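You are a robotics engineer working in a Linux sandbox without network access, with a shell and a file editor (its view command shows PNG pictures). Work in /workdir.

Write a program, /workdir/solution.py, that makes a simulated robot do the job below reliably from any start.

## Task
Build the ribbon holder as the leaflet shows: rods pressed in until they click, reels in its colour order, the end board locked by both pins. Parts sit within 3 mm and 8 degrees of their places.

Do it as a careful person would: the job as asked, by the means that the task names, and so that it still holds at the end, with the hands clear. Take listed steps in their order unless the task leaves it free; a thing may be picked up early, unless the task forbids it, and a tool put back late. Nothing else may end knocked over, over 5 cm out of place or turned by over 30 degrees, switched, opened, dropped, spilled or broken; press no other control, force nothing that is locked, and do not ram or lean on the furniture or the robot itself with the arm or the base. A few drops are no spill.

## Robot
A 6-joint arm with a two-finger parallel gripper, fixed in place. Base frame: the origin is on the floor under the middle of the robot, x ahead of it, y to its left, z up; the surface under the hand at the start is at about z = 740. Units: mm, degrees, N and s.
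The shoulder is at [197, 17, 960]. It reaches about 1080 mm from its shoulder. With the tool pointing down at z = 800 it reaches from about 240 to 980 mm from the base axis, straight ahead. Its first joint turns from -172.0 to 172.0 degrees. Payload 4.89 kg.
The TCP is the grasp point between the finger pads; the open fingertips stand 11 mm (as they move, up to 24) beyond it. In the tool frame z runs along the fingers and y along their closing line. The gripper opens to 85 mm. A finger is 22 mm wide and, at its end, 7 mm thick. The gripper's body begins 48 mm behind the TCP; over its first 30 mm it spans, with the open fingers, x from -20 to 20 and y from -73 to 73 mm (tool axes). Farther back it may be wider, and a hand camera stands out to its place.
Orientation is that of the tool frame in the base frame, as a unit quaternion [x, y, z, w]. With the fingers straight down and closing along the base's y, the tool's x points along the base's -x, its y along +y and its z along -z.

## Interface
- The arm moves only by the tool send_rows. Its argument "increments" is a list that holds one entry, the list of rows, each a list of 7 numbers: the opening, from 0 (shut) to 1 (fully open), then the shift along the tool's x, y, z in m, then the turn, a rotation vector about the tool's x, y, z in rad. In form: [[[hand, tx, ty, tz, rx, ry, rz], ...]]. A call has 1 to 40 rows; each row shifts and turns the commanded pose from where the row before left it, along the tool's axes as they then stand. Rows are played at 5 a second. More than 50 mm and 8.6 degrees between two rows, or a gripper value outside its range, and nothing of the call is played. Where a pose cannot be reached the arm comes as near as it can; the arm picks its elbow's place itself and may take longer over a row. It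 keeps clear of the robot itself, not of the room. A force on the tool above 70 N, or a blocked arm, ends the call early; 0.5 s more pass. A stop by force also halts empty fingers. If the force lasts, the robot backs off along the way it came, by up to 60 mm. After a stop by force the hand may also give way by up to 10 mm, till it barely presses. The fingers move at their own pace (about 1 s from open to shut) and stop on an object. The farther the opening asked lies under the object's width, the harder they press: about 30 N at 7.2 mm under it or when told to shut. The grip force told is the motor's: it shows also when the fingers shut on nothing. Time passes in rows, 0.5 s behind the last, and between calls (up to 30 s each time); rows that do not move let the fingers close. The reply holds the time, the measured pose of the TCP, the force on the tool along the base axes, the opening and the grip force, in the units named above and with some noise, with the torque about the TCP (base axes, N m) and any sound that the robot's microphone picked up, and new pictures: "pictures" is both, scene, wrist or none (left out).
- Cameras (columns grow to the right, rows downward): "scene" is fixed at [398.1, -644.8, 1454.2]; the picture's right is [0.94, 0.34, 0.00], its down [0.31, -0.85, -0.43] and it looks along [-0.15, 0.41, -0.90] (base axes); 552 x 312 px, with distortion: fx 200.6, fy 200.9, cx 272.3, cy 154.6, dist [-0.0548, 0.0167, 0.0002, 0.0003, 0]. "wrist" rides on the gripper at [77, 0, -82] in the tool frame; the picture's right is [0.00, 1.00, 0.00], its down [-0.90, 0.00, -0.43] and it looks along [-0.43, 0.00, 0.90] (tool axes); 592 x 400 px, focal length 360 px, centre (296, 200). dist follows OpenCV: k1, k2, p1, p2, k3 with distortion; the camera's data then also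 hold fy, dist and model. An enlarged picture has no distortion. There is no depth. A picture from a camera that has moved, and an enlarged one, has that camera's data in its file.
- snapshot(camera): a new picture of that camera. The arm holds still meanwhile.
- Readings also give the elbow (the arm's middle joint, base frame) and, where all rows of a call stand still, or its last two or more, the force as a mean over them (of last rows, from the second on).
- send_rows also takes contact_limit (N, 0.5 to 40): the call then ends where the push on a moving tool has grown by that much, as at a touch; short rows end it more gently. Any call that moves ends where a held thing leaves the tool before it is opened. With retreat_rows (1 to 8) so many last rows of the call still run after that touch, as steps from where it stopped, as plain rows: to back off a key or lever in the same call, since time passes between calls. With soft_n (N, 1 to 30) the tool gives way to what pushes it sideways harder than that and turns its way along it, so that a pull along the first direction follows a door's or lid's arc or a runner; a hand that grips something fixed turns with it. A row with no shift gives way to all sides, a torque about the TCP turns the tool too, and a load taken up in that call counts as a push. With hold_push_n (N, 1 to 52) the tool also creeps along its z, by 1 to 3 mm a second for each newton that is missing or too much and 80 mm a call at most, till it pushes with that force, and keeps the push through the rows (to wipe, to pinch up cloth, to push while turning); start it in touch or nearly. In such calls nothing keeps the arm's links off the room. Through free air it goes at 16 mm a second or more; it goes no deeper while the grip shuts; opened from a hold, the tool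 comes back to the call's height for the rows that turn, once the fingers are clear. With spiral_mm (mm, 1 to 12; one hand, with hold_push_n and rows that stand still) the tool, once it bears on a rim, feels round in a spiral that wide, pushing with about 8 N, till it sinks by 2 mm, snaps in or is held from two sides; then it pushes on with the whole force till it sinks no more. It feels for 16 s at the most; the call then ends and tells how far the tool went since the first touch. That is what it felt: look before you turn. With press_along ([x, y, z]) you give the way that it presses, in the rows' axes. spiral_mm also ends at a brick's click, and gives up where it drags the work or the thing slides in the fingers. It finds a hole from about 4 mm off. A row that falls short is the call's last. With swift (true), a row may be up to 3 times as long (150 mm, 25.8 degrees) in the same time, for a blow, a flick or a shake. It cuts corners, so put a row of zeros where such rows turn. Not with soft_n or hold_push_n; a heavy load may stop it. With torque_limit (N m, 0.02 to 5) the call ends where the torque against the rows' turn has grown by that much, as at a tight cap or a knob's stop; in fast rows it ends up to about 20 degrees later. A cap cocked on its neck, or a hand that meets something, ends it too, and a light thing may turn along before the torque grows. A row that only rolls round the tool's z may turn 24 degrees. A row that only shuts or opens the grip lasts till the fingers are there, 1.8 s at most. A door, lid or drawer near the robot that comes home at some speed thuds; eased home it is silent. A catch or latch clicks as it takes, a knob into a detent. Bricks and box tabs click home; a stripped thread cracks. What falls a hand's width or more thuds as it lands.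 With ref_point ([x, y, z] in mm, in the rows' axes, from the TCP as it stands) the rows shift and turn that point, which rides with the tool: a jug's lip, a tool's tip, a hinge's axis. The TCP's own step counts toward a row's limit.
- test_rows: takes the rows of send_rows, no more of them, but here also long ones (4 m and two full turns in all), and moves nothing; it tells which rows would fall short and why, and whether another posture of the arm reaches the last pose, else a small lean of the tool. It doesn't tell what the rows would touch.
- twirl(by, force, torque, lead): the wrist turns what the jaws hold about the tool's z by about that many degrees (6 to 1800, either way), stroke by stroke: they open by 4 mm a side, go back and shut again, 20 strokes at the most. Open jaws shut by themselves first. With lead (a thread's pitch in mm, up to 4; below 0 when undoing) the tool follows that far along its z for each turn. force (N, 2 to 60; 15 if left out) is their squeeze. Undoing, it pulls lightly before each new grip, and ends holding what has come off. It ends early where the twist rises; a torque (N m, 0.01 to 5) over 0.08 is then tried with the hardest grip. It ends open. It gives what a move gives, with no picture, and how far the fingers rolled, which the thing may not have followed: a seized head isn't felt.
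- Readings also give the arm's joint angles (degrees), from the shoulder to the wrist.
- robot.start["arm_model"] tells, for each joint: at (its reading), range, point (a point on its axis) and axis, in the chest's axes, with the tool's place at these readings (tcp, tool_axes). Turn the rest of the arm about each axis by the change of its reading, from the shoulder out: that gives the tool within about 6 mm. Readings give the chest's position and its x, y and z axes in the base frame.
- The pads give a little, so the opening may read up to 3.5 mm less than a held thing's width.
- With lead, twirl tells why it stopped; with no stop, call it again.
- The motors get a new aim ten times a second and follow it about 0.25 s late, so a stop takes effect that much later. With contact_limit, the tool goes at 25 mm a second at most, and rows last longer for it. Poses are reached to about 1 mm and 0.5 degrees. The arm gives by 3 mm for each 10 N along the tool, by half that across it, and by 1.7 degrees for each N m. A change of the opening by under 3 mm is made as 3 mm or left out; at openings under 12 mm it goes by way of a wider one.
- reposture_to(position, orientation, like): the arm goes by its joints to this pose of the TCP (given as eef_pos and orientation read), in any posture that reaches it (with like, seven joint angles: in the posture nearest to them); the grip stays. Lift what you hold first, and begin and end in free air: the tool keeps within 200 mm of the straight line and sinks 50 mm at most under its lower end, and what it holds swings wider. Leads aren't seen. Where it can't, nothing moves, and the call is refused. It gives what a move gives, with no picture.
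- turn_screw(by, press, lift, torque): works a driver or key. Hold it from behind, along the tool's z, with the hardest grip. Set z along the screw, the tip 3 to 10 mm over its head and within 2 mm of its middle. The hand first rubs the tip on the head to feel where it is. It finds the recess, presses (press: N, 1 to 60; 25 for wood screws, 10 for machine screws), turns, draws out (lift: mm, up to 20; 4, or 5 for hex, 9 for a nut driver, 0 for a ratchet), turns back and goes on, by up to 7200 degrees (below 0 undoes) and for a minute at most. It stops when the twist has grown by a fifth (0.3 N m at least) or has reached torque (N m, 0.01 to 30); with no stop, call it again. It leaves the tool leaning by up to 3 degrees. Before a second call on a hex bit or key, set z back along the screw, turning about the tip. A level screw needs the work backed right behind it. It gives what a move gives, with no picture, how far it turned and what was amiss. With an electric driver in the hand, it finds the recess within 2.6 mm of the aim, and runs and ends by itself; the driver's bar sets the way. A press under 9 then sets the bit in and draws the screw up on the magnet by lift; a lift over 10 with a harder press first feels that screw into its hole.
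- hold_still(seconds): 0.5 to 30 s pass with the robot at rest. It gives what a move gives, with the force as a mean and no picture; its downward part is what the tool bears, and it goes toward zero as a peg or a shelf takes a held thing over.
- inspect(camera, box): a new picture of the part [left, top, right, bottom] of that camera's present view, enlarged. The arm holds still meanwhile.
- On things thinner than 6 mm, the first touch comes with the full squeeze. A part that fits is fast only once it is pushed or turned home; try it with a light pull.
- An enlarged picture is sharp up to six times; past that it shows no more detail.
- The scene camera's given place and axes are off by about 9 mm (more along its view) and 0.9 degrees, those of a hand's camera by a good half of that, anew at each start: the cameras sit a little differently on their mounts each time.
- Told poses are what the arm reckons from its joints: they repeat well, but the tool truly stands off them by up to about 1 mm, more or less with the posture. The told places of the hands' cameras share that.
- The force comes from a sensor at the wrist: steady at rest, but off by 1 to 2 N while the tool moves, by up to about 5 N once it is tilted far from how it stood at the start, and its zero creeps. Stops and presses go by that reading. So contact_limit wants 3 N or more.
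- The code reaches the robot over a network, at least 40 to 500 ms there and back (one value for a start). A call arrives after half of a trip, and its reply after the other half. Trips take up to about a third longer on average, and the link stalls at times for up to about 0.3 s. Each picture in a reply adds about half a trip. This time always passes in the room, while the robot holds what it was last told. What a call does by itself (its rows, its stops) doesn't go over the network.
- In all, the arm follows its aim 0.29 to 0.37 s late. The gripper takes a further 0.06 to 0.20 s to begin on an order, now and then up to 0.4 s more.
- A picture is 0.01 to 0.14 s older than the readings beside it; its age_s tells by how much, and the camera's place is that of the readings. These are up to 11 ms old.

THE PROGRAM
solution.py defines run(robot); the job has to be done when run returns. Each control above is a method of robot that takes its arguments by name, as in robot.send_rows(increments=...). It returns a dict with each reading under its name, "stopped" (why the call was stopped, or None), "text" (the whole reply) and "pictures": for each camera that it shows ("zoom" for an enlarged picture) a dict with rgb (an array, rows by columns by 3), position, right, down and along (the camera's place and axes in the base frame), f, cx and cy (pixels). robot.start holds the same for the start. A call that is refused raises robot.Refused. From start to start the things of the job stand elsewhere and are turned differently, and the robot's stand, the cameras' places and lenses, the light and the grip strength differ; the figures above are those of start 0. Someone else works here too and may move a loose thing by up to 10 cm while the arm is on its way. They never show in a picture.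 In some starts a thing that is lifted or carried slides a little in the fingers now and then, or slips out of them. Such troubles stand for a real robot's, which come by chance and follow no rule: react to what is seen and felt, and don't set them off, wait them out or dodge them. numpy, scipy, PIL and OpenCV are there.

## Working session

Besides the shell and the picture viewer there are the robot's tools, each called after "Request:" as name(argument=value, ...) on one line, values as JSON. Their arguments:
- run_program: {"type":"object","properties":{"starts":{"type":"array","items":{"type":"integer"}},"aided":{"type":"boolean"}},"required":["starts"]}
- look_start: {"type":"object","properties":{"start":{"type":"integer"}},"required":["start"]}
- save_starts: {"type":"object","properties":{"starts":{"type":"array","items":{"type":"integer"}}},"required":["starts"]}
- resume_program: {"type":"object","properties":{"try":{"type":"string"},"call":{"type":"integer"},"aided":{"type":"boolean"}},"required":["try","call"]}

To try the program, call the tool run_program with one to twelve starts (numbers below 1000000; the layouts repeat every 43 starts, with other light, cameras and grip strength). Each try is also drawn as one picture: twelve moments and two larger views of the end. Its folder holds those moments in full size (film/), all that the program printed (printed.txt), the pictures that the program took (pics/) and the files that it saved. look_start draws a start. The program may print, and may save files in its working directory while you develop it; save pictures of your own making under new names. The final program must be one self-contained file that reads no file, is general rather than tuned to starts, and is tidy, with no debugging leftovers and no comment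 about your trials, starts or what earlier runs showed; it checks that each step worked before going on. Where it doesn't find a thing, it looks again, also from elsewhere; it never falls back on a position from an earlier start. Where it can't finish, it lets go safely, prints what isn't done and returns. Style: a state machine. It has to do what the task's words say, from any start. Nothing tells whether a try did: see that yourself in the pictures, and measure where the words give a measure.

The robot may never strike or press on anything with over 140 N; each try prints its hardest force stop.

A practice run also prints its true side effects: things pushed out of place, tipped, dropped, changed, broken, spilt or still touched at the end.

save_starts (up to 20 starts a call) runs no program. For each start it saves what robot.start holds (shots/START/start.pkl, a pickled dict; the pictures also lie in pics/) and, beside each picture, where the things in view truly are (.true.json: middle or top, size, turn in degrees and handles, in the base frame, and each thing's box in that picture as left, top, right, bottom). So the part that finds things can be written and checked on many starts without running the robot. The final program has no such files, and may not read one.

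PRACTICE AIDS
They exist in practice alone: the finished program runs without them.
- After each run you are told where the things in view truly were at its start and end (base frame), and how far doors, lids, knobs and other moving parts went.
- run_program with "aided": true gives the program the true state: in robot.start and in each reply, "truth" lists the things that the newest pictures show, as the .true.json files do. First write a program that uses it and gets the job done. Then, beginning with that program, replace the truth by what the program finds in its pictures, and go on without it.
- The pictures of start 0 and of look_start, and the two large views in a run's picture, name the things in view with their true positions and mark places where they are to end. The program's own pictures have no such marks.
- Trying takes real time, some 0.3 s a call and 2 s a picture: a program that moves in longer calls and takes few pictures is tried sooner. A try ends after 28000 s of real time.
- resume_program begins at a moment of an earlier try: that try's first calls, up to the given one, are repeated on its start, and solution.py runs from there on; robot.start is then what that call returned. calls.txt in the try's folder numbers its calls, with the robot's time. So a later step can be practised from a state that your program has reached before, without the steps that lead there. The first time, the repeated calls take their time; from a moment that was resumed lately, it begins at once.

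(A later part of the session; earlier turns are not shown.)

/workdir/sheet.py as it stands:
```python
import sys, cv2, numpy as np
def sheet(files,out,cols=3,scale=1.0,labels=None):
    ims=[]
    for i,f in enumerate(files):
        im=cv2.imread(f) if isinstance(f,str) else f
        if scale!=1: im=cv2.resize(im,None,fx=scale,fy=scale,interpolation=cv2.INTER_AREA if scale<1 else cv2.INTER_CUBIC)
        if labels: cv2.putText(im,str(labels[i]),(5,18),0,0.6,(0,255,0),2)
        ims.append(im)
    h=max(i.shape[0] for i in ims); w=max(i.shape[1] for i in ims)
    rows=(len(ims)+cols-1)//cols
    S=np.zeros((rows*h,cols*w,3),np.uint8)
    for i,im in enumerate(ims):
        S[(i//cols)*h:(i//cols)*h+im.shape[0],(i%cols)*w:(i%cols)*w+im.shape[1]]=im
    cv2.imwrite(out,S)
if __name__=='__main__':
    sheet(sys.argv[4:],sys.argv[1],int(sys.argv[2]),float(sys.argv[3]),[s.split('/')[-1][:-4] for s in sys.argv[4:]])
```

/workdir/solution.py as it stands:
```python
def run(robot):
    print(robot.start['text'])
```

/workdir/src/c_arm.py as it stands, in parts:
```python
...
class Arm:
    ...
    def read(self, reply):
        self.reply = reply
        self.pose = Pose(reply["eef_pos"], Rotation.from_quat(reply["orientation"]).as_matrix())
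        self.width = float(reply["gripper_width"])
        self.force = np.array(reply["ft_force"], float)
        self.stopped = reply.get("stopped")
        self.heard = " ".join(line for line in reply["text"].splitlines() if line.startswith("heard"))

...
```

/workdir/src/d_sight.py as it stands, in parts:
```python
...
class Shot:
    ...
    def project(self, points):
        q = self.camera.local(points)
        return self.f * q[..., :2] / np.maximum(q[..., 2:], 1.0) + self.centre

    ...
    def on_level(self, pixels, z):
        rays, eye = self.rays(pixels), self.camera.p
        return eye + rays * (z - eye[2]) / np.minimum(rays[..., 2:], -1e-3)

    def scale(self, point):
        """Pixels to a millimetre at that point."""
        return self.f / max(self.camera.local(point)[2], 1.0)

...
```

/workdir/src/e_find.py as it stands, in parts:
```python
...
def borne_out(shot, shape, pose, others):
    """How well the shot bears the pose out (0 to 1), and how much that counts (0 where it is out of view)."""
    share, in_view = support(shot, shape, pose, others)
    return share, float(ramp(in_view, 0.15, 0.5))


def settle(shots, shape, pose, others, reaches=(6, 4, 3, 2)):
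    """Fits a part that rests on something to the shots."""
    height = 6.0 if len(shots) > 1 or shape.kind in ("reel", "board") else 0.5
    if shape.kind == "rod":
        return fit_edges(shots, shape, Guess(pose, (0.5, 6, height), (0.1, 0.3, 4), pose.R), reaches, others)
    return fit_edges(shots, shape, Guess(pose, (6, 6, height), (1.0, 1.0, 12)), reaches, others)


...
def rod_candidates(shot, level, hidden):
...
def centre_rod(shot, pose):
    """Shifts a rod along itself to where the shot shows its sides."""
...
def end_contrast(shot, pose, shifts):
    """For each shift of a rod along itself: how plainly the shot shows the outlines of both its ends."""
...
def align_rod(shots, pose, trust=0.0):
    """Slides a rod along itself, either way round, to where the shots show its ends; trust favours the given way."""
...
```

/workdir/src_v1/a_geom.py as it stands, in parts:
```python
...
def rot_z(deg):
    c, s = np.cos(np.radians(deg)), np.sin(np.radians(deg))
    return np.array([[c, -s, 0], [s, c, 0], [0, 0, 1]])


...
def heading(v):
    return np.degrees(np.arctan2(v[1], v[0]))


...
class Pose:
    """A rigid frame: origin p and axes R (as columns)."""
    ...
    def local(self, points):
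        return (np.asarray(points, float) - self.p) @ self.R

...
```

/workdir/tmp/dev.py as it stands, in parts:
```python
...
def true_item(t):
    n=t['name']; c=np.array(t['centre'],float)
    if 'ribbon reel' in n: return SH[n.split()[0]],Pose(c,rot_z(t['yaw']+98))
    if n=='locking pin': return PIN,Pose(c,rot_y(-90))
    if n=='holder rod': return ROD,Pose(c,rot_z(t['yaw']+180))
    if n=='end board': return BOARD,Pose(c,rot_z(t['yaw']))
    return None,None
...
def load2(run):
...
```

View /workdir/tmp/o.png

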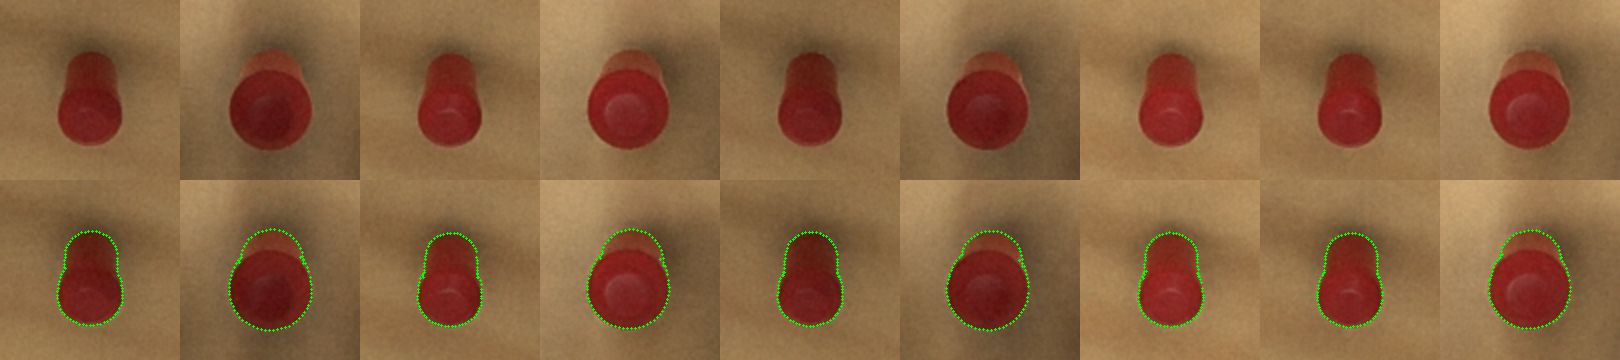

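```bash
cd /workdir; cat > tmp/m1.py <<'E'
exec(open('/workdir/tmp/dev.py').read())
np.set_printoptions(precision=1)
ims=[]
for run in ('019_start6','019_start8','019_start1'):
    sh=load2(run); H=sh[-1].H
    for s in sh:
        if not(s.tag in('search','survey') or s.tag=='locate' and 'rod' in s.step): continue
        if run!='019_start6' and s.tag=='search': continue
        rods=[true_item(t)[1] for t in s.truth if t['name']=='holder rod']
        for score,pose in rod_candidates(s,766,np.zeros(s.rgb.shape[:2],bool)):
            px=s.project(pose.at([(-60,0,0),(60,0,0)])); a,b=s.on_level(px,771)
            P=centre_rod(s,Pose((a+b)/2,rot_z(heading(b-a))))
            P=settle([s],ROD,P,[]); P=align_rod([s],P)
            d=min([np.linalg.norm(s.project(P.p)-s.project(r.p))/s.scale(P.p) for r in rods]+[99])
            e=end_contrast(s,P,np.zeros(1))[0]/s.scale(P.p)
            print(run[-7:],s.tag,'T' if d<12 else 'F',f'd{d:.0f} bar {score:.2f} sup {borne_out(s,ROD,P,[])[0]:.2f} w {borne_out(s,ROD,P,[])[1]:.2f} end {e:.2f} scale {s.scale(P.p):.2f}',H.local(P.p))
E
python3 tmp/m1.py | sort -k3,3 -s | cut -c1-110
```

```text
_start6 survey F d99 bar 0.66 sup 0.63 w 1.00 end 0.63 scale 0.86 [-344.1   38.9   32.4]
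_start6 locate F d32 bar 0.62 sup 0.42 w 1.00 end -0.41 scale 2.01 [ 350.  -201.2   29.3]
_start6 locate F d99 bar 0.64 sup 0.18 w 1.00 end 0.36 scale 1.55 [-93.3  34.9  31.7]
_start6 search F d99 bar 0.99 sup 0.69 w 1.00 end 0.58 scale 1.30 [-173.2  -31.9   31.5]
_start6 search F d14 bar 0.69 sup 0.51 w 1.00 end 0.60 scale 1.05 [77.3 54.6 31.3]
_start6 search F d99 bar 0.97 sup 0.64 w 1.00 end 0.75 scale 1.09 [-171.1  -34.4   31.5]
_start6 search F d99 bar 0.58 sup 0.38 w 1.00 end 0.66 scale 0.96 [-259.9   50.3   32.1]
_start6 locate F d99 bar 0.91 sup 0.61 w 1.00 end 0.34 scale 1.66 [-181.1  -35.7   31.7]
_start6 locate F d99 bar 0.63 sup 0.21 w 1.00 end 0.63 scale 1.34 [-382.2   14.4   32.1]
_start6 locate F d99 bar 0.58 sup 0.39 w 1.00 end 0.50 scale 1.56 [-257.3  -29.3   31.7]
_start6 locate F d99 bar 0.56 sup 0.29 w 1.00 end -0.10 scale 1.67 [-26.8   4.   31.3]
_start6 search F d99 bar 0.99 sup 0.62 w 1.00 end 0.39 scale 1.16 [-184.5  -36.5   31.4]
_start6 search F d99 bar 0.77 sup 0.47 w 1.00 end 0.62 scale 1.03 [-272.7   57.    32.2]
_start6 search F d99 bar 0.60 sup 0.31 w 1.00 end 0.54 scale 1.02 [-195.6   54.2   31.9]
_start6 search F d99 bar 0.56 sup 0.61 w 1.00 end 0.46 scale 1.20 [-269.2  -40.1   31.8]
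_start6 search F d99 bar 0.90 sup 0.64 w 1.00 end 0.76 scale 1.09 [-170.2  -34.2   31.4]
_start6 search F d99 bar 0.61 sup 0.42 w 1.00 end 0.81 scale 0.96 [-260.7   50.4   32.1]
_start6 locate F d99 bar 0.92 sup 0.61 w 1.00 end 0.43 scale 1.87 [-182.1  -35.6   31.8]
_start6 locate F d99 bar 0.70 sup 0.24 w 1.00 end 0.46 scale 1.77 [-286.1  -41.    31.8]
_start6 locate F d99 bar 0.67 sup 0.28 w 1.00 end 0.13 scale 1.89 [-29.6  -0.4  31.3]
_start6 locate F d99 bar 0.59 sup 0.17 w 1.00 end 0.20 scale 1.65 [-302.9  -16.1   31.9]
_start6 locate F d99 bar 0.92 sup 0.58 w 1.00 end 0.33 scale 1.66 [-181.8  -35.7   31.7]
_start6 locate F d99 bar 0.61 sup 0.23 w 1.00 end -0.15 scale 1.33 [-362.5   24.6   32.3]
_start6 locate F d99 bar 0.58 sup 0.21 w 1.00 end 0.26 scale 1.57 [-256.3  -29.8   31.7]
_start6 locate F d99 bar 0.58 sup 0.30 w 1.00 end 0.36 scale 1.37 [-194.    52.3   31.9]
_start6 search F d99 bar 0.64 sup 0.38 w 1.00 end 0.47 scale 1.18 [-169.7  -30.1   31.4]
_start6 search F d99 bar 0.94 sup 0.60 w 1.00 end 0.59 scale 1.15 [-183.8  -37.4   31.4]
_start6 search F d99 bar 0.78 sup 0.21 w 1.00 end 0.58 scale 1.03 [-258.5   51.5   32. ]
_start6 search F d99 bar 0.97 sup 0.65 w 1.00 end 0.78 scale 1.08 [-170.9  -34.4   31.5]
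_start6 search F d99 bar 0.65 sup 0.50 w 1.00 end 0.89 scale 0.95 [-265.8   58.    32.2]
_start6 search F d99 bar 0.68 sup 0.60 w 1.00 end 0.25 scale 1.14 [-352.1   42.6   32.3]
_start6 search F d99 bar 0.62 sup 0.26 w 1.00 end 0.34 scale 1.29 [-276.2   54.3   32.2]
_start6 search F d99 bar 0.57 sup 0.62 w 1.00 end 0.35 scale 1.30 [-271.2  -39.7   31.7]
_start6 search F d99 bar 0.71 sup 0.58 w 1.00 end 0.24 scale 1.13 [-354.7   70.7   32.5]
_start6 locate F d29 bar 0.57 sup 0.50 w 1.00 end -0.14 scale 2.02 [ 363.1 -204.9   29.2]
_start6 locate F d58 bar 0.55 sup 0.25 w 1.00 end -0.26 scale 2.17 [ 343.9 -235.2   29.1]
_start6 locate F d60 bar 0.55 sup 0.45 w 1.00 end -0.23 scale 1.97 [ 380.7 -234.6   29.1]
_start6 locate F d99 bar 0.63 sup 0.45 w 1.00 end 0.42 scale 1.36 [-97.8  25.7  31.5]
_start6 locate F d99 bar 0.63 sup 0.18 w 1.00 end 0.49 scale 1.37 [-90.5  26.8  31.6]
_start8 survey F d13 bar 1.00 sup 0.71 w 1.00 end 0.98 scale 1.00 [285.8  -2.4  32.2]
_start8 survey F d13 bar 0.91 sup 0.59 w 1.00 end 0.80 scale 1.01 [295.8  48.6  32.3]
_start8 locate F d30 bar 0.66 sup 0.51 w 1.00 end -0.06 scale 1.77 [272.3 -31.7  32.4]
_start1 locate F d29 bar 0.63 sup 0.55 w 1.00 end 0.10 scale 2.04 [ 272.7 -181.5   31.1]
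_start1 locate F d39 bar 0.82 sup 0.53 w 1.00 end 0.17 scale 1.91 [ 295.2 -191.6   31.3]
_start6 survey T d2 bar 0.82 sup 0.82 w 1.00 end 0.52 scale 1.07 [ 353.4 -121.7   29.6]
_start6 survey T d6 bar 0.79 sup 0.63 w 1.00 end 0.30 scale 1.07 [ 354.4 -175.2   29.3]
_start6 survey T d9 bar 0.96 sup 0.64 w 1.00 end 0.69 scale 1.06 [ 364.3 -119.9   29.4]
_start6 locate T d9 bar 1.00 sup 0.66 w 1.00 end 0.62 scale 1.88 [ 368.4 -171.2   28.9]
_start6 locate T d1 bar 1.00 sup 0.77 w 1.00 end 0.77 scale 1.64 [ 354.  -119.9   29.1]
_start6 locate T d3 bar 0.79 sup 0.77 w 1.00 end 0.48 scale 1.73 [84.5 31.  30.4]
_start6 search T d6 bar 0.94 sup 0.93 w 1.00 end 0.59 scale 1.26 [55.9 44.  31.7]
_start6 search T d8 bar 0.65 sup 0.89 w 1.00 end 0.62 scale 1.28 [62.7 29.5 31.6]
_start6 search T d4 bar 0.69 sup 0.95 w 1.00 end 0.81 scale 1.10 [49.1 31.9 31.4]
_start6 search T d6 bar 0.82 sup 0.89 w 1.00 end 0.76 scale 1.11 [52.  51.7 31.9]
_start6 search T d6 bar 0.83 sup 0.86 w 1.00 end 0.76 scale 1.11 [52.  52.1 31.8]
_start6 search T d4 bar 0.61 sup 0.93 w 1.00 end 0.79 scale 1.10 [49.  32.  31.3]
_start6 search T d1 bar 0.80 sup 0.83 w 1.00 end 0.38 scale 1.30 [ 358.6 -172.7   29.1]
_start6 locate T d1 bar 0.95 sup 0.84 w 1.00 end 0.81 scale 1.85 [ 358.7 -171.7   29.4]
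_start6 locate T d1 bar 0.97 sup 0.82 w 1.00 end 0.70 scale 1.66 [ 358.3 -171.3   29.2]
_start6 locate T d5 bar 0.60 sup 0.72 w 1.00 end 0.46 scale 1.72 [ 76.7 -44.5  30.4]
_start6 locate T d2 bar 0.66 sup 0.76 w 1.00 end 0.31 scale 1.75 [ 85.4 -42.9  30.3]
_start8 survey T d0 bar 1.00 sup 0.85 w 1.00 end 0.77 scale 0.90 [284.3  51.9  32.3]
_start8 survey T d0 bar 0.99 sup 0.73 w 1.00 end 0.66 scale 0.94 [273.9   1.1  32.2]
_start8 locate T d1 bar 1.00 sup 0.88 w 1.00 end 0.60 scale 1.85 [274.6  -0.1  32.1]
_start8 locate T d1 bar 0.99 sup 0.84 w 1.00 end 0.72 scale 1.65 [284.1  51.1  32.2]
_start8 locate T d2 bar 0.90 sup 0.80 w 1.00 end 0.61 scale 1.65 [275.1  -0.5  32.3]
_start1 survey T d3 bar 0.99 sup 0.89 w 1.00 end 0.97 scale 1.02 [ 287.8 -103.5   31.2]
_start1 survey T d1 bar 0.97 sup 0.84 w 1.00 end 0.84 scale 1.01 [ 276.  -154.2   31. ]
_start1 survey T d3 bar 0.96 sup 0.80 w 1.00 end 0.59 scale 1.05 [ 287.3 -102.8   31.1]
_start1 survey T d8 bar 0.73 sup 0.90 w 1.00 end 0.44 scale 1.11 [ 285.4 -156.5   31. ]
_start1 locate T d3 bar 0.94 sup 0.92 w 1.00 end 0.62 scale 1.90 [ 274.6 -153.6   31.3]
_start1 locate T d2 bar 0.87 sup 0.81 w 1.00 end 0.74 scale 1.70 [ 288.1 -103.4   31.6]
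_start1 locate T d10 bar 0.90 sup 0.74 w 1.00 end 0.61 scale 1.74 [ 286.6 -156.8   31.7]
```

```bash
cd /workdir && ls && wc -l src/*.py && cat build.sh && cat src/a_geom.py src/b_parts.py
```

```text
__pycache__
build.sh
devlib.py
odd.py
pics
runs
sheet.py
shots
solution.py
src
src_v1
start0
tmp
  152 src/a_geom.py
  186 src/b_parts.py
  174 src/c_arm.py
  263 src/d_sight.py
  264 src/e_find.py
  101 src/f_room.py
  104 src/g_holds.py
  438 src/h_job.py
 1682 total
#!/bin/bash
# usage: build.sh [extra files]  -> solution.py
cd /workdir; cat src/[a-y]_*.py "$@" > solution.py; python3 -m py_compile solution.py
import cv2
import numpy as np
from scipy.spatial.transform import Rotation

UP = np.array([0.0, 0.0, 1.0])
TABLE_Z = 740.0


# ---------------------------------------------------------------- geometry

def unit(v):
    v = np.asarray(v, float)
    return v / np.maximum(np.linalg.norm(v, axis=-1, keepdims=True), 1e-12)


def turn(rotvec):
    return Rotation.from_rotvec(rotvec).as_matrix()


def rotvec_of(R):
    return Rotation.from_matrix(R).as_rotvec()


def rot_x(deg):
    c, s = np.cos(np.radians(deg)), np.sin(np.radians(deg))
    return np.array([[1, 0, 0], [0, c, -s], [0, s, c]])


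def rot_y(deg):
    c, s = np.cos(np.radians(deg)), np.sin(np.radians(deg))
    return np.array([[c, 0, s], [0, 1, 0], [-s, 0, c]])


def rot_z(deg):
    c, s = np.cos(np.radians(deg)), np.sin(np.radians(deg))
    return np.array([[c, -s, 0], [s, c, 0], [0, 0, 1]])


def wrap(deg):
    return (deg + 180.0) % 360.0 - 180.0


def heading(v):
    return np.degrees(np.arctan2(v[1], v[0]))


def angle_between(a, b):
    return np.degrees(np.arccos(np.clip(unit(a) @ unit(b), -1, 1)))


def grid(*axes):
    return np.stack(np.meshgrid(*axes, indexing="ij"), -1).reshape(-1, len(axes)).astype(float)


class Pose:
    """A rigid frame: origin p and axes R (as columns)."""

    def __init__(self, p=(0, 0, 0), R=None):
        self.p = np.array(p, float)
        self.R = np.eye(3) if R is None else np.array(R, float)

    def __mul__(self, other):
        return Pose(self.p + self.R @ other.p, self.R @ other.R)

    def inv(self):
        return Pose(-self.R.T @ self.p, self.R.T)

    def at(self, points):
        return np.asarray(points, float) @ self.R.T + self.p

    def local(self, points):
        return (np.asarray(points, float) - self.p) @ self.R

    def shifted(self, shift):
        return Pose(self.p + shift, self.R)

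    def toward(self, other, share):
        return Pose(self.p + share * (other.p - self.p), self.R @ turn(share * rotvec_of(self.R.T @ other.R)))

    def gap(self, other):
        """Distance and angle to another pose."""
        return np.linalg.norm(other.p - self.p), np.degrees(np.linalg.norm(rotvec_of(self.R.T @ other.R)))


class Box:
    def __init__(self, low, high):
        self.middle, self.half = np.add(high, low) / 2.0, np.subtract(high, low) / 2.0

    def distance(self, points):
        q = np.abs(points - self.middle) - self.half
        return np.linalg.norm(np.maximum(q, 0), axis=-1) + np.minimum(q.max(-1), 0)

    def corners(self):
        return self.middle + self.half * grid((-1, 1), (-1, 1), (-1, 1))


class Drum:
    """A cylinder round the x axis."""

    def __init__(self, start, end, radius):
        self.middle, self.half, self.radius = (start + end) / 2.0, (end - start) / 2.0, radius

    def distance(self, points):
        a = np.abs(points[..., 0] - self.middle) - self.half
        b = np.hypot(points[..., 1], points[..., 2]) - self.radius
        return np.hypot(np.maximum(a, 0), np.maximum(b, 0)) + np.minimum(np.maximum(a, b), 0)

    def corners(self):
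        side, t = grid((-1, 1), np.arange(16) * np.pi / 8).T
        return np.c_[self.middle + side * self.half, self.radius * np.cos(t), self.radius * np.sin(t)]


class Wedge:
    """A convex outline in y and z, drawn out along x to either side."""

    def __init__(self, outline, half):
        self.outline, self.half = np.array(outline, float), half
        self.normals = unit((np.roll(self.outline, -1, 0) - self.outline)[:, ::-1] * (1, -1))

    def distance(self, points):
        a = np.abs(points[..., 0]) - self.half
        b = (points[..., 1:] @ self.normals.T - (self.outline * self.normals).sum(1)).max(-1)
        return np.hypot(np.maximum(a, 0), np.maximum(b, 0)) + np.minimum(np.maximum(a, b), 0)

    def corners(self):
        return np.array([(x, y, z) for x in (-self.half, self.half) for y, z in self.outline])


class Body:
    """Solids placed in the room."""

    def __init__(self, solids, pose):
        self.solids, self.pose = solids, pose
        corners = pose.at(np.concatenate([solid.corners() for solid in solids]))
        self.low, self.high = corners.min(0) - 1, corners.max(0) + 1

    def distance(self, points):
        points = self.pose.local(points)
        return np.min([solid.distance(points) for solid in self.solids], axis=0)


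def distance_to(bodies, points, limit=30.0):
    """The distance of each point to the nearest body, told up to the limit."""
    flat = points.reshape(-1, 3)
    nearest = np.full(len(flat), limit)
    if len(flat):
        low, high = flat.min(0) - limit, flat.max(0) + limit
        for body in bodies:
            if np.all(body.low < high) and np.all(body.high > low):
                near = np.all((flat > body.low - limit) & (flat < body.high + limit), 1)
                nearest[near] = np.minimum(nearest[near], body.distance(flat[near]))
    return nearest.reshape(points.shape[:-1])


# ---------------------------------------------------------------- the parts
# Holder frame: the origin is on the table under the middle of the upright's inner face,
# x runs along the rods to their free ends and z points up. Round parts lie along their x.

PLATE_TOP, PLATE_END, HALF_WIDTH, UPRIGHT_TOP = 14.0, 156.0, 78.0, 86.0
ROD_Y, ROD_Z, ROD_END = 38.0, 52.0, 124.0
PIN_X, PIN_Y = 127.0, 62.0
BOARD_X = 111.0
BOARD_OUTLINE = np.array([(-78, -36), (78, -36), (78, 16), (72, 30), (58, 36), (-58, 36), (-72, 30), (-78, 16)], float)

# The leaflet's steps 3 to 9: colour, width, side of the holder, middle along the rod.
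REELS = (("purple", 34, 1, 17.8), ("orange", 34, 1, 52.4), ("pink", 34, 1, 87.0),
         ("red", 25, -1, 13.5), ("yellow", 25, -1, 39.4), ("green", 25, -1, 65.4), ("blue", 25, -1, 91.4))

SMOOTH, CREASE, RIM = 0, 1, 2


def lathe(profile, creases=(), sides=48):
    """Edges of a turned part, as rows (start, end, normal on either side, outward, kind)."""
    t = np.linspace(0, 2 * np.pi, sides + 1)
    ring = np.c_[0 * t, np.cos(t), np.sin(t)]
    radial, axis = unit(ring[:-1] + ring[1:]), np.array([1.0, 0, 0])
    normals = [unit((r0 - r1) * axis + (x1 - x0) * radial) for (x0, r0), (x1, r1) in zip(profile, profile[1:])]
    edges = []
    for k, (x, r) in enumerate(profile[:-1]):
        here, there = x * axis + r * ring, profile[k + 1][0] * axis + profile[k + 1][1] * ring
        for i in range(sides):
            n = normals[k][i]
            edges.append((here[i], there[i], normals[k][i - 1], n, n, SMOOTH))
            if k > 0:
                m = normals[k - 1][i]
                edges.append((here[i], here[i + 1], m, n, m + n, CREASE if k in creases else SMOOTH))
    return edges


def prism(outline, start, end, skip=lambda a, b: False):
    """Edges of a board whose outline in y and z is drawn out along x."""
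    axis, edges = np.array([1.0, 0, 0]), []
    corners = np.c_[np.zeros(len(outline)), outline]
    sides = np.roll(corners, -1, 0) - corners
    normals = unit(np.cross(sides, axis))
    for i, corner in enumerate(corners):
        n, m = normals[i], normals[i - 1]
        edges.append((corner + start * axis, corner + end * axis, m, n, m + n, CREASE))
        for x, face in ((start, -axis), (end, axis)):
            edges.append((corner + x * axis, corner + sides[i] + x * axis, face, n, face + n, CREASE))
    return [edge for edge in edges if not skip(edge[0], edge[1])]


def rim(centre, normal, radius, kind=RIM, sides=24):
    """Edges round a hole in a flat face."""
    normal = np.array(normal, float)
    a = np.array([0.0, 1, 0])
    t = np.linspace(0, 2 * np.pi, sides + 1)[:, None]
    ring = radius * (np.cos(t) * a + np.sin(t) * np.cross(normal, a))
    return [(centre + p, centre + q, normal, normal, -p, kind) for p, q in zip(ring, ring[1:])]


def skin(start, end, radius, woven):
    """Spots over a cylinder's faces and wall: points, normals, areas and whether each is ribbon."""
    spots, axis = [], np.array([1.0, 0, 0])
    for t in np.arange(16) * np.pi / 8:
        out = np.array([0, np.cos(t), np.sin(t)])
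        for x, side in ((start, -1), (end, 1)):
            spots += [(x * axis + share * radius * out, side * axis, radius / 4, 0) for share in (0.5, 0.85)]
        spots += [(x * axis + 0.95 * radius * out, out, (end - start) / 4, woven) for x in np.linspace(start + 3, end - 3, 4)]
    return [np.array(column) for column in zip(*spots)]


class Shape:
    """What a thing looks like (edges and colour) and the room that it takes (solids)."""

    def __init__(self, kind, colour, edges, solids, skin=None, edge_colour=None):
        self.kind, self.colour, self.solids, self.skin = kind, colour, solids, skin
        self.edge_colour = edge_colour or colour
        self.start, self.end, self.left, self.right, self.outward, self.style = (
            np.array(column, float) for column in zip(*edges))
        self.corners = np.unique(np.round(np.r_[self.start, self.end], 2), axis=0)
        self.extremes = np.concatenate([solid.corners() for solid in solids])
        self.radius = self.corners[:, 1].max()

    def at(self, pose):
        return Body(self.solids, pose)

    def bottom(self, pose):
        return pose.at(self.extremes)[:, 2].min()


def holder_shape():
    plate = np.array([(-78, 0), (78, 0), (78, PLATE_TOP), (-78, PLATE_TOP)], float)
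    edges = prism(plate, 0, PLATE_END, lambda a, b: a[0] == b[0] == 0)
    edges += prism(BOARD_OUTLINE + (0, 50), -18, 0, lambda a, b: a[2] == b[2] == PLATE_TOP)
    for side in (-1, 1):
        edges += rim((PIN_X, side * PIN_Y, PLATE_TOP), UP, 6.05) + rim((0, side * ROD_Y, ROD_Z), (1, 0, 0), 6.7)
    solids = [Box((-18, -78, 0), (PLATE_END, 78, PLATE_TOP)), Box((-18, -78, 0), (0, 78, 66)),
              Box((-18, -70, 0), (0, 70, 80)), Box((-18, -58, 0), (0, 58, UPRIGHT_TOP)),
              Box((42, -101, 0), (66, 101, 4))]
    return Shape("holder", "white", edges, solids)


def board_shape():
    edges = prism(BOARD_OUTLINE, -6, 6)
    for x, y in grid((-6, 6), (-ROD_Y, ROD_Y)):
        edges += rim((x, y, 2), (np.sign(x), 0, 0), 9.0)
    return Shape("board", "white", edges, [Wedge(BOARD_OUTLINE, 6)])


def reel_shape(colour, width):
    h = width / 2.0
    inner = h - 1.2
    edges = lathe([(-h, 0), (-h, 27), (-inner, 27), (-inner, 26.9)], (1,)) + lathe([(-inner, 25.5), (inner, 25.5)])
    edges += lathe([(inner, 26.9), (inner, 27), (h, 27), (h, 0)], (2,))
    for side in (-1, 1):
        edges += rim((side * h, 0, 0), (side, 0, 0), 9.0, CREASE)
    solids = [Drum(-h, h, 25.5), Drum(-h, -inner, 27), Drum(inner, h, 27)]
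    return Shape("reel", colour, edges, solids, skin(-h, h, 27, 1))


def leaflet_shape():
    """A folded card: y points to its back, the printed side leans from its foot to the ridge."""
    outline = np.array([(-96, 0), (96, 0), RIDGE], float)
    return Shape("leaflet", "white", prism(outline, -210, 210), [Wedge(outline, 210)])


RIDGE = (30.0, 265.0)
LEAFLET = leaflet_shape()
HOLDER = holder_shape()
BOARD = board_shape()
ROD = Shape("rod", "pale wood",
            lathe([(-68.5, 0), (-68.5, 3.3), (-67.3, 4.5), (-55.5, 4.5), (-55.5, 6), (65, 6), (68.5, 4), (68.5, 0)]),
            [Drum(-67.5, -55.5, 4.5), Drum(-55.5, 65, 6), Drum(65, 68.5, 4)])
PIN = Shape("pin", "red",
            lathe([(-10.5, 0), (-10.5, 7.95), (10, 7.95), (11.3, 8.95), (17.2, 8.95), (21.5, 5), (21.5, 0)]),
            [Drum(-21.5, -10.5, 4), Drum(-10.5, 11.3, 7.95), Drum(11.3, 17.2, 8.95), Drum(17.2, 21.5, 5)],
            skin(-10.5, 18, 8, 0), "glossy red")


# ---------------------------------------------------------------- the hand

CAMERA = Pose((77, 0, -82), np.array([[0, 1, 0], [-0.9027, 0, -0.4302], [-0.4302, 0, 0.9027]]).T)
FULL_OPENING = 85.0


def fingertip(opening):
    """How far the fingertips stand beyond the TCP."""
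    return np.sqrt(57.5 ** 2 - (opening / 2 - 5.65) ** 2) - 33.0


def finger_pieces(opening):
    """The convex pieces of both fingers, each as two rectangles (half x, y from, y to, z) to loft between."""
    y, z = opening / 2.0, fingertip(opening)
    knuckle_y, knuckle_z = np.interp(opening, (12, 54, 85), (58, 64, 66)), np.interp(opening, (12, 54, 85), (-72, -82, -93))
    link_y, link_z = y + 7 + (6.2 - y) * 0.35, z - 44.5 + (-38.5 - z) * 0.35
    pieces = [((11, y, y + 7.5, z), (11, y, y + 7.5, z - 38)),
              ((7.5, y + 7, y + 13.5, z - 6), (12, y + 1, y + 26, z - 38)),
              ((13.5, y + 1, y + 27, z - 38), (13.5, y + 1, y + 31, z - 52)),
              ((13.5, y + 1, y + 14, z - 40), (17.5, link_y - 8, link_y + 8, link_z)),
              ((17.5, link_y - 8, link_y + 8, link_z), (19.5, 6, 21, -88)),
              ((13.5, y + 17, y + 32, z - 50), (14, knuckle_y - 8, knuckle_y + 7, knuckle_z - 5))]
    return pieces + [tuple((h, -b, -a, z) for h, a, b, z in piece) for piece in pieces]


def loft(piece, counts):
    """Points through a lofted piece."""
    s, t, u = grid(*(np.linspace(0, 1, n) for n in counts)).T
    half, low, high, z = np.outer(piece[0], 1 - u) + np.outer(piece[1], u)
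    return np.c_[half * (2 * s - 1), low + (high - low) * t, z]


def hand_points(opening):
    """Points over the fingers, palm, camera and wrist, in the tool frame."""
    points = [loft(piece, (4, 2, 9) if k % 6 < 2 else (4, 2, 5)) for k, piece in enumerate(finger_pieces(opening))]
    points.append(loft(((15, -20, 20, -49), (19, -44, 44, -90)), (3, 6, 4)))
    points.append(grid((-59, -47, -35), (-18, 0, 18), (-86, -108, -130)))
    points.append(grid((-15, 0, 15), (-16, 0, 16), (0, -14, -28)) @ rot_y(-25.5).T + (77, 0, -84))
    t = np.radians(np.arange(0, 360, 20))
    for radius, z in ((38, -100), (39, -125), (46, -150), (48, -180), (62, -205), (62, -245), (62, -295)):
        points.append(np.c_[radius * np.cos(t), radius * np.sin(t), z + 0 * t])
    return np.concatenate(points)


def hand_down(yaw, pitch=0.0):
    """Tool axes with the fingers down and the camera facing the heading yaw; a pitch lowers the camera."""
    return rot_z(yaw) @ np.diag([-1.0, 1, -1]) @ rot_y(-pitch)
```

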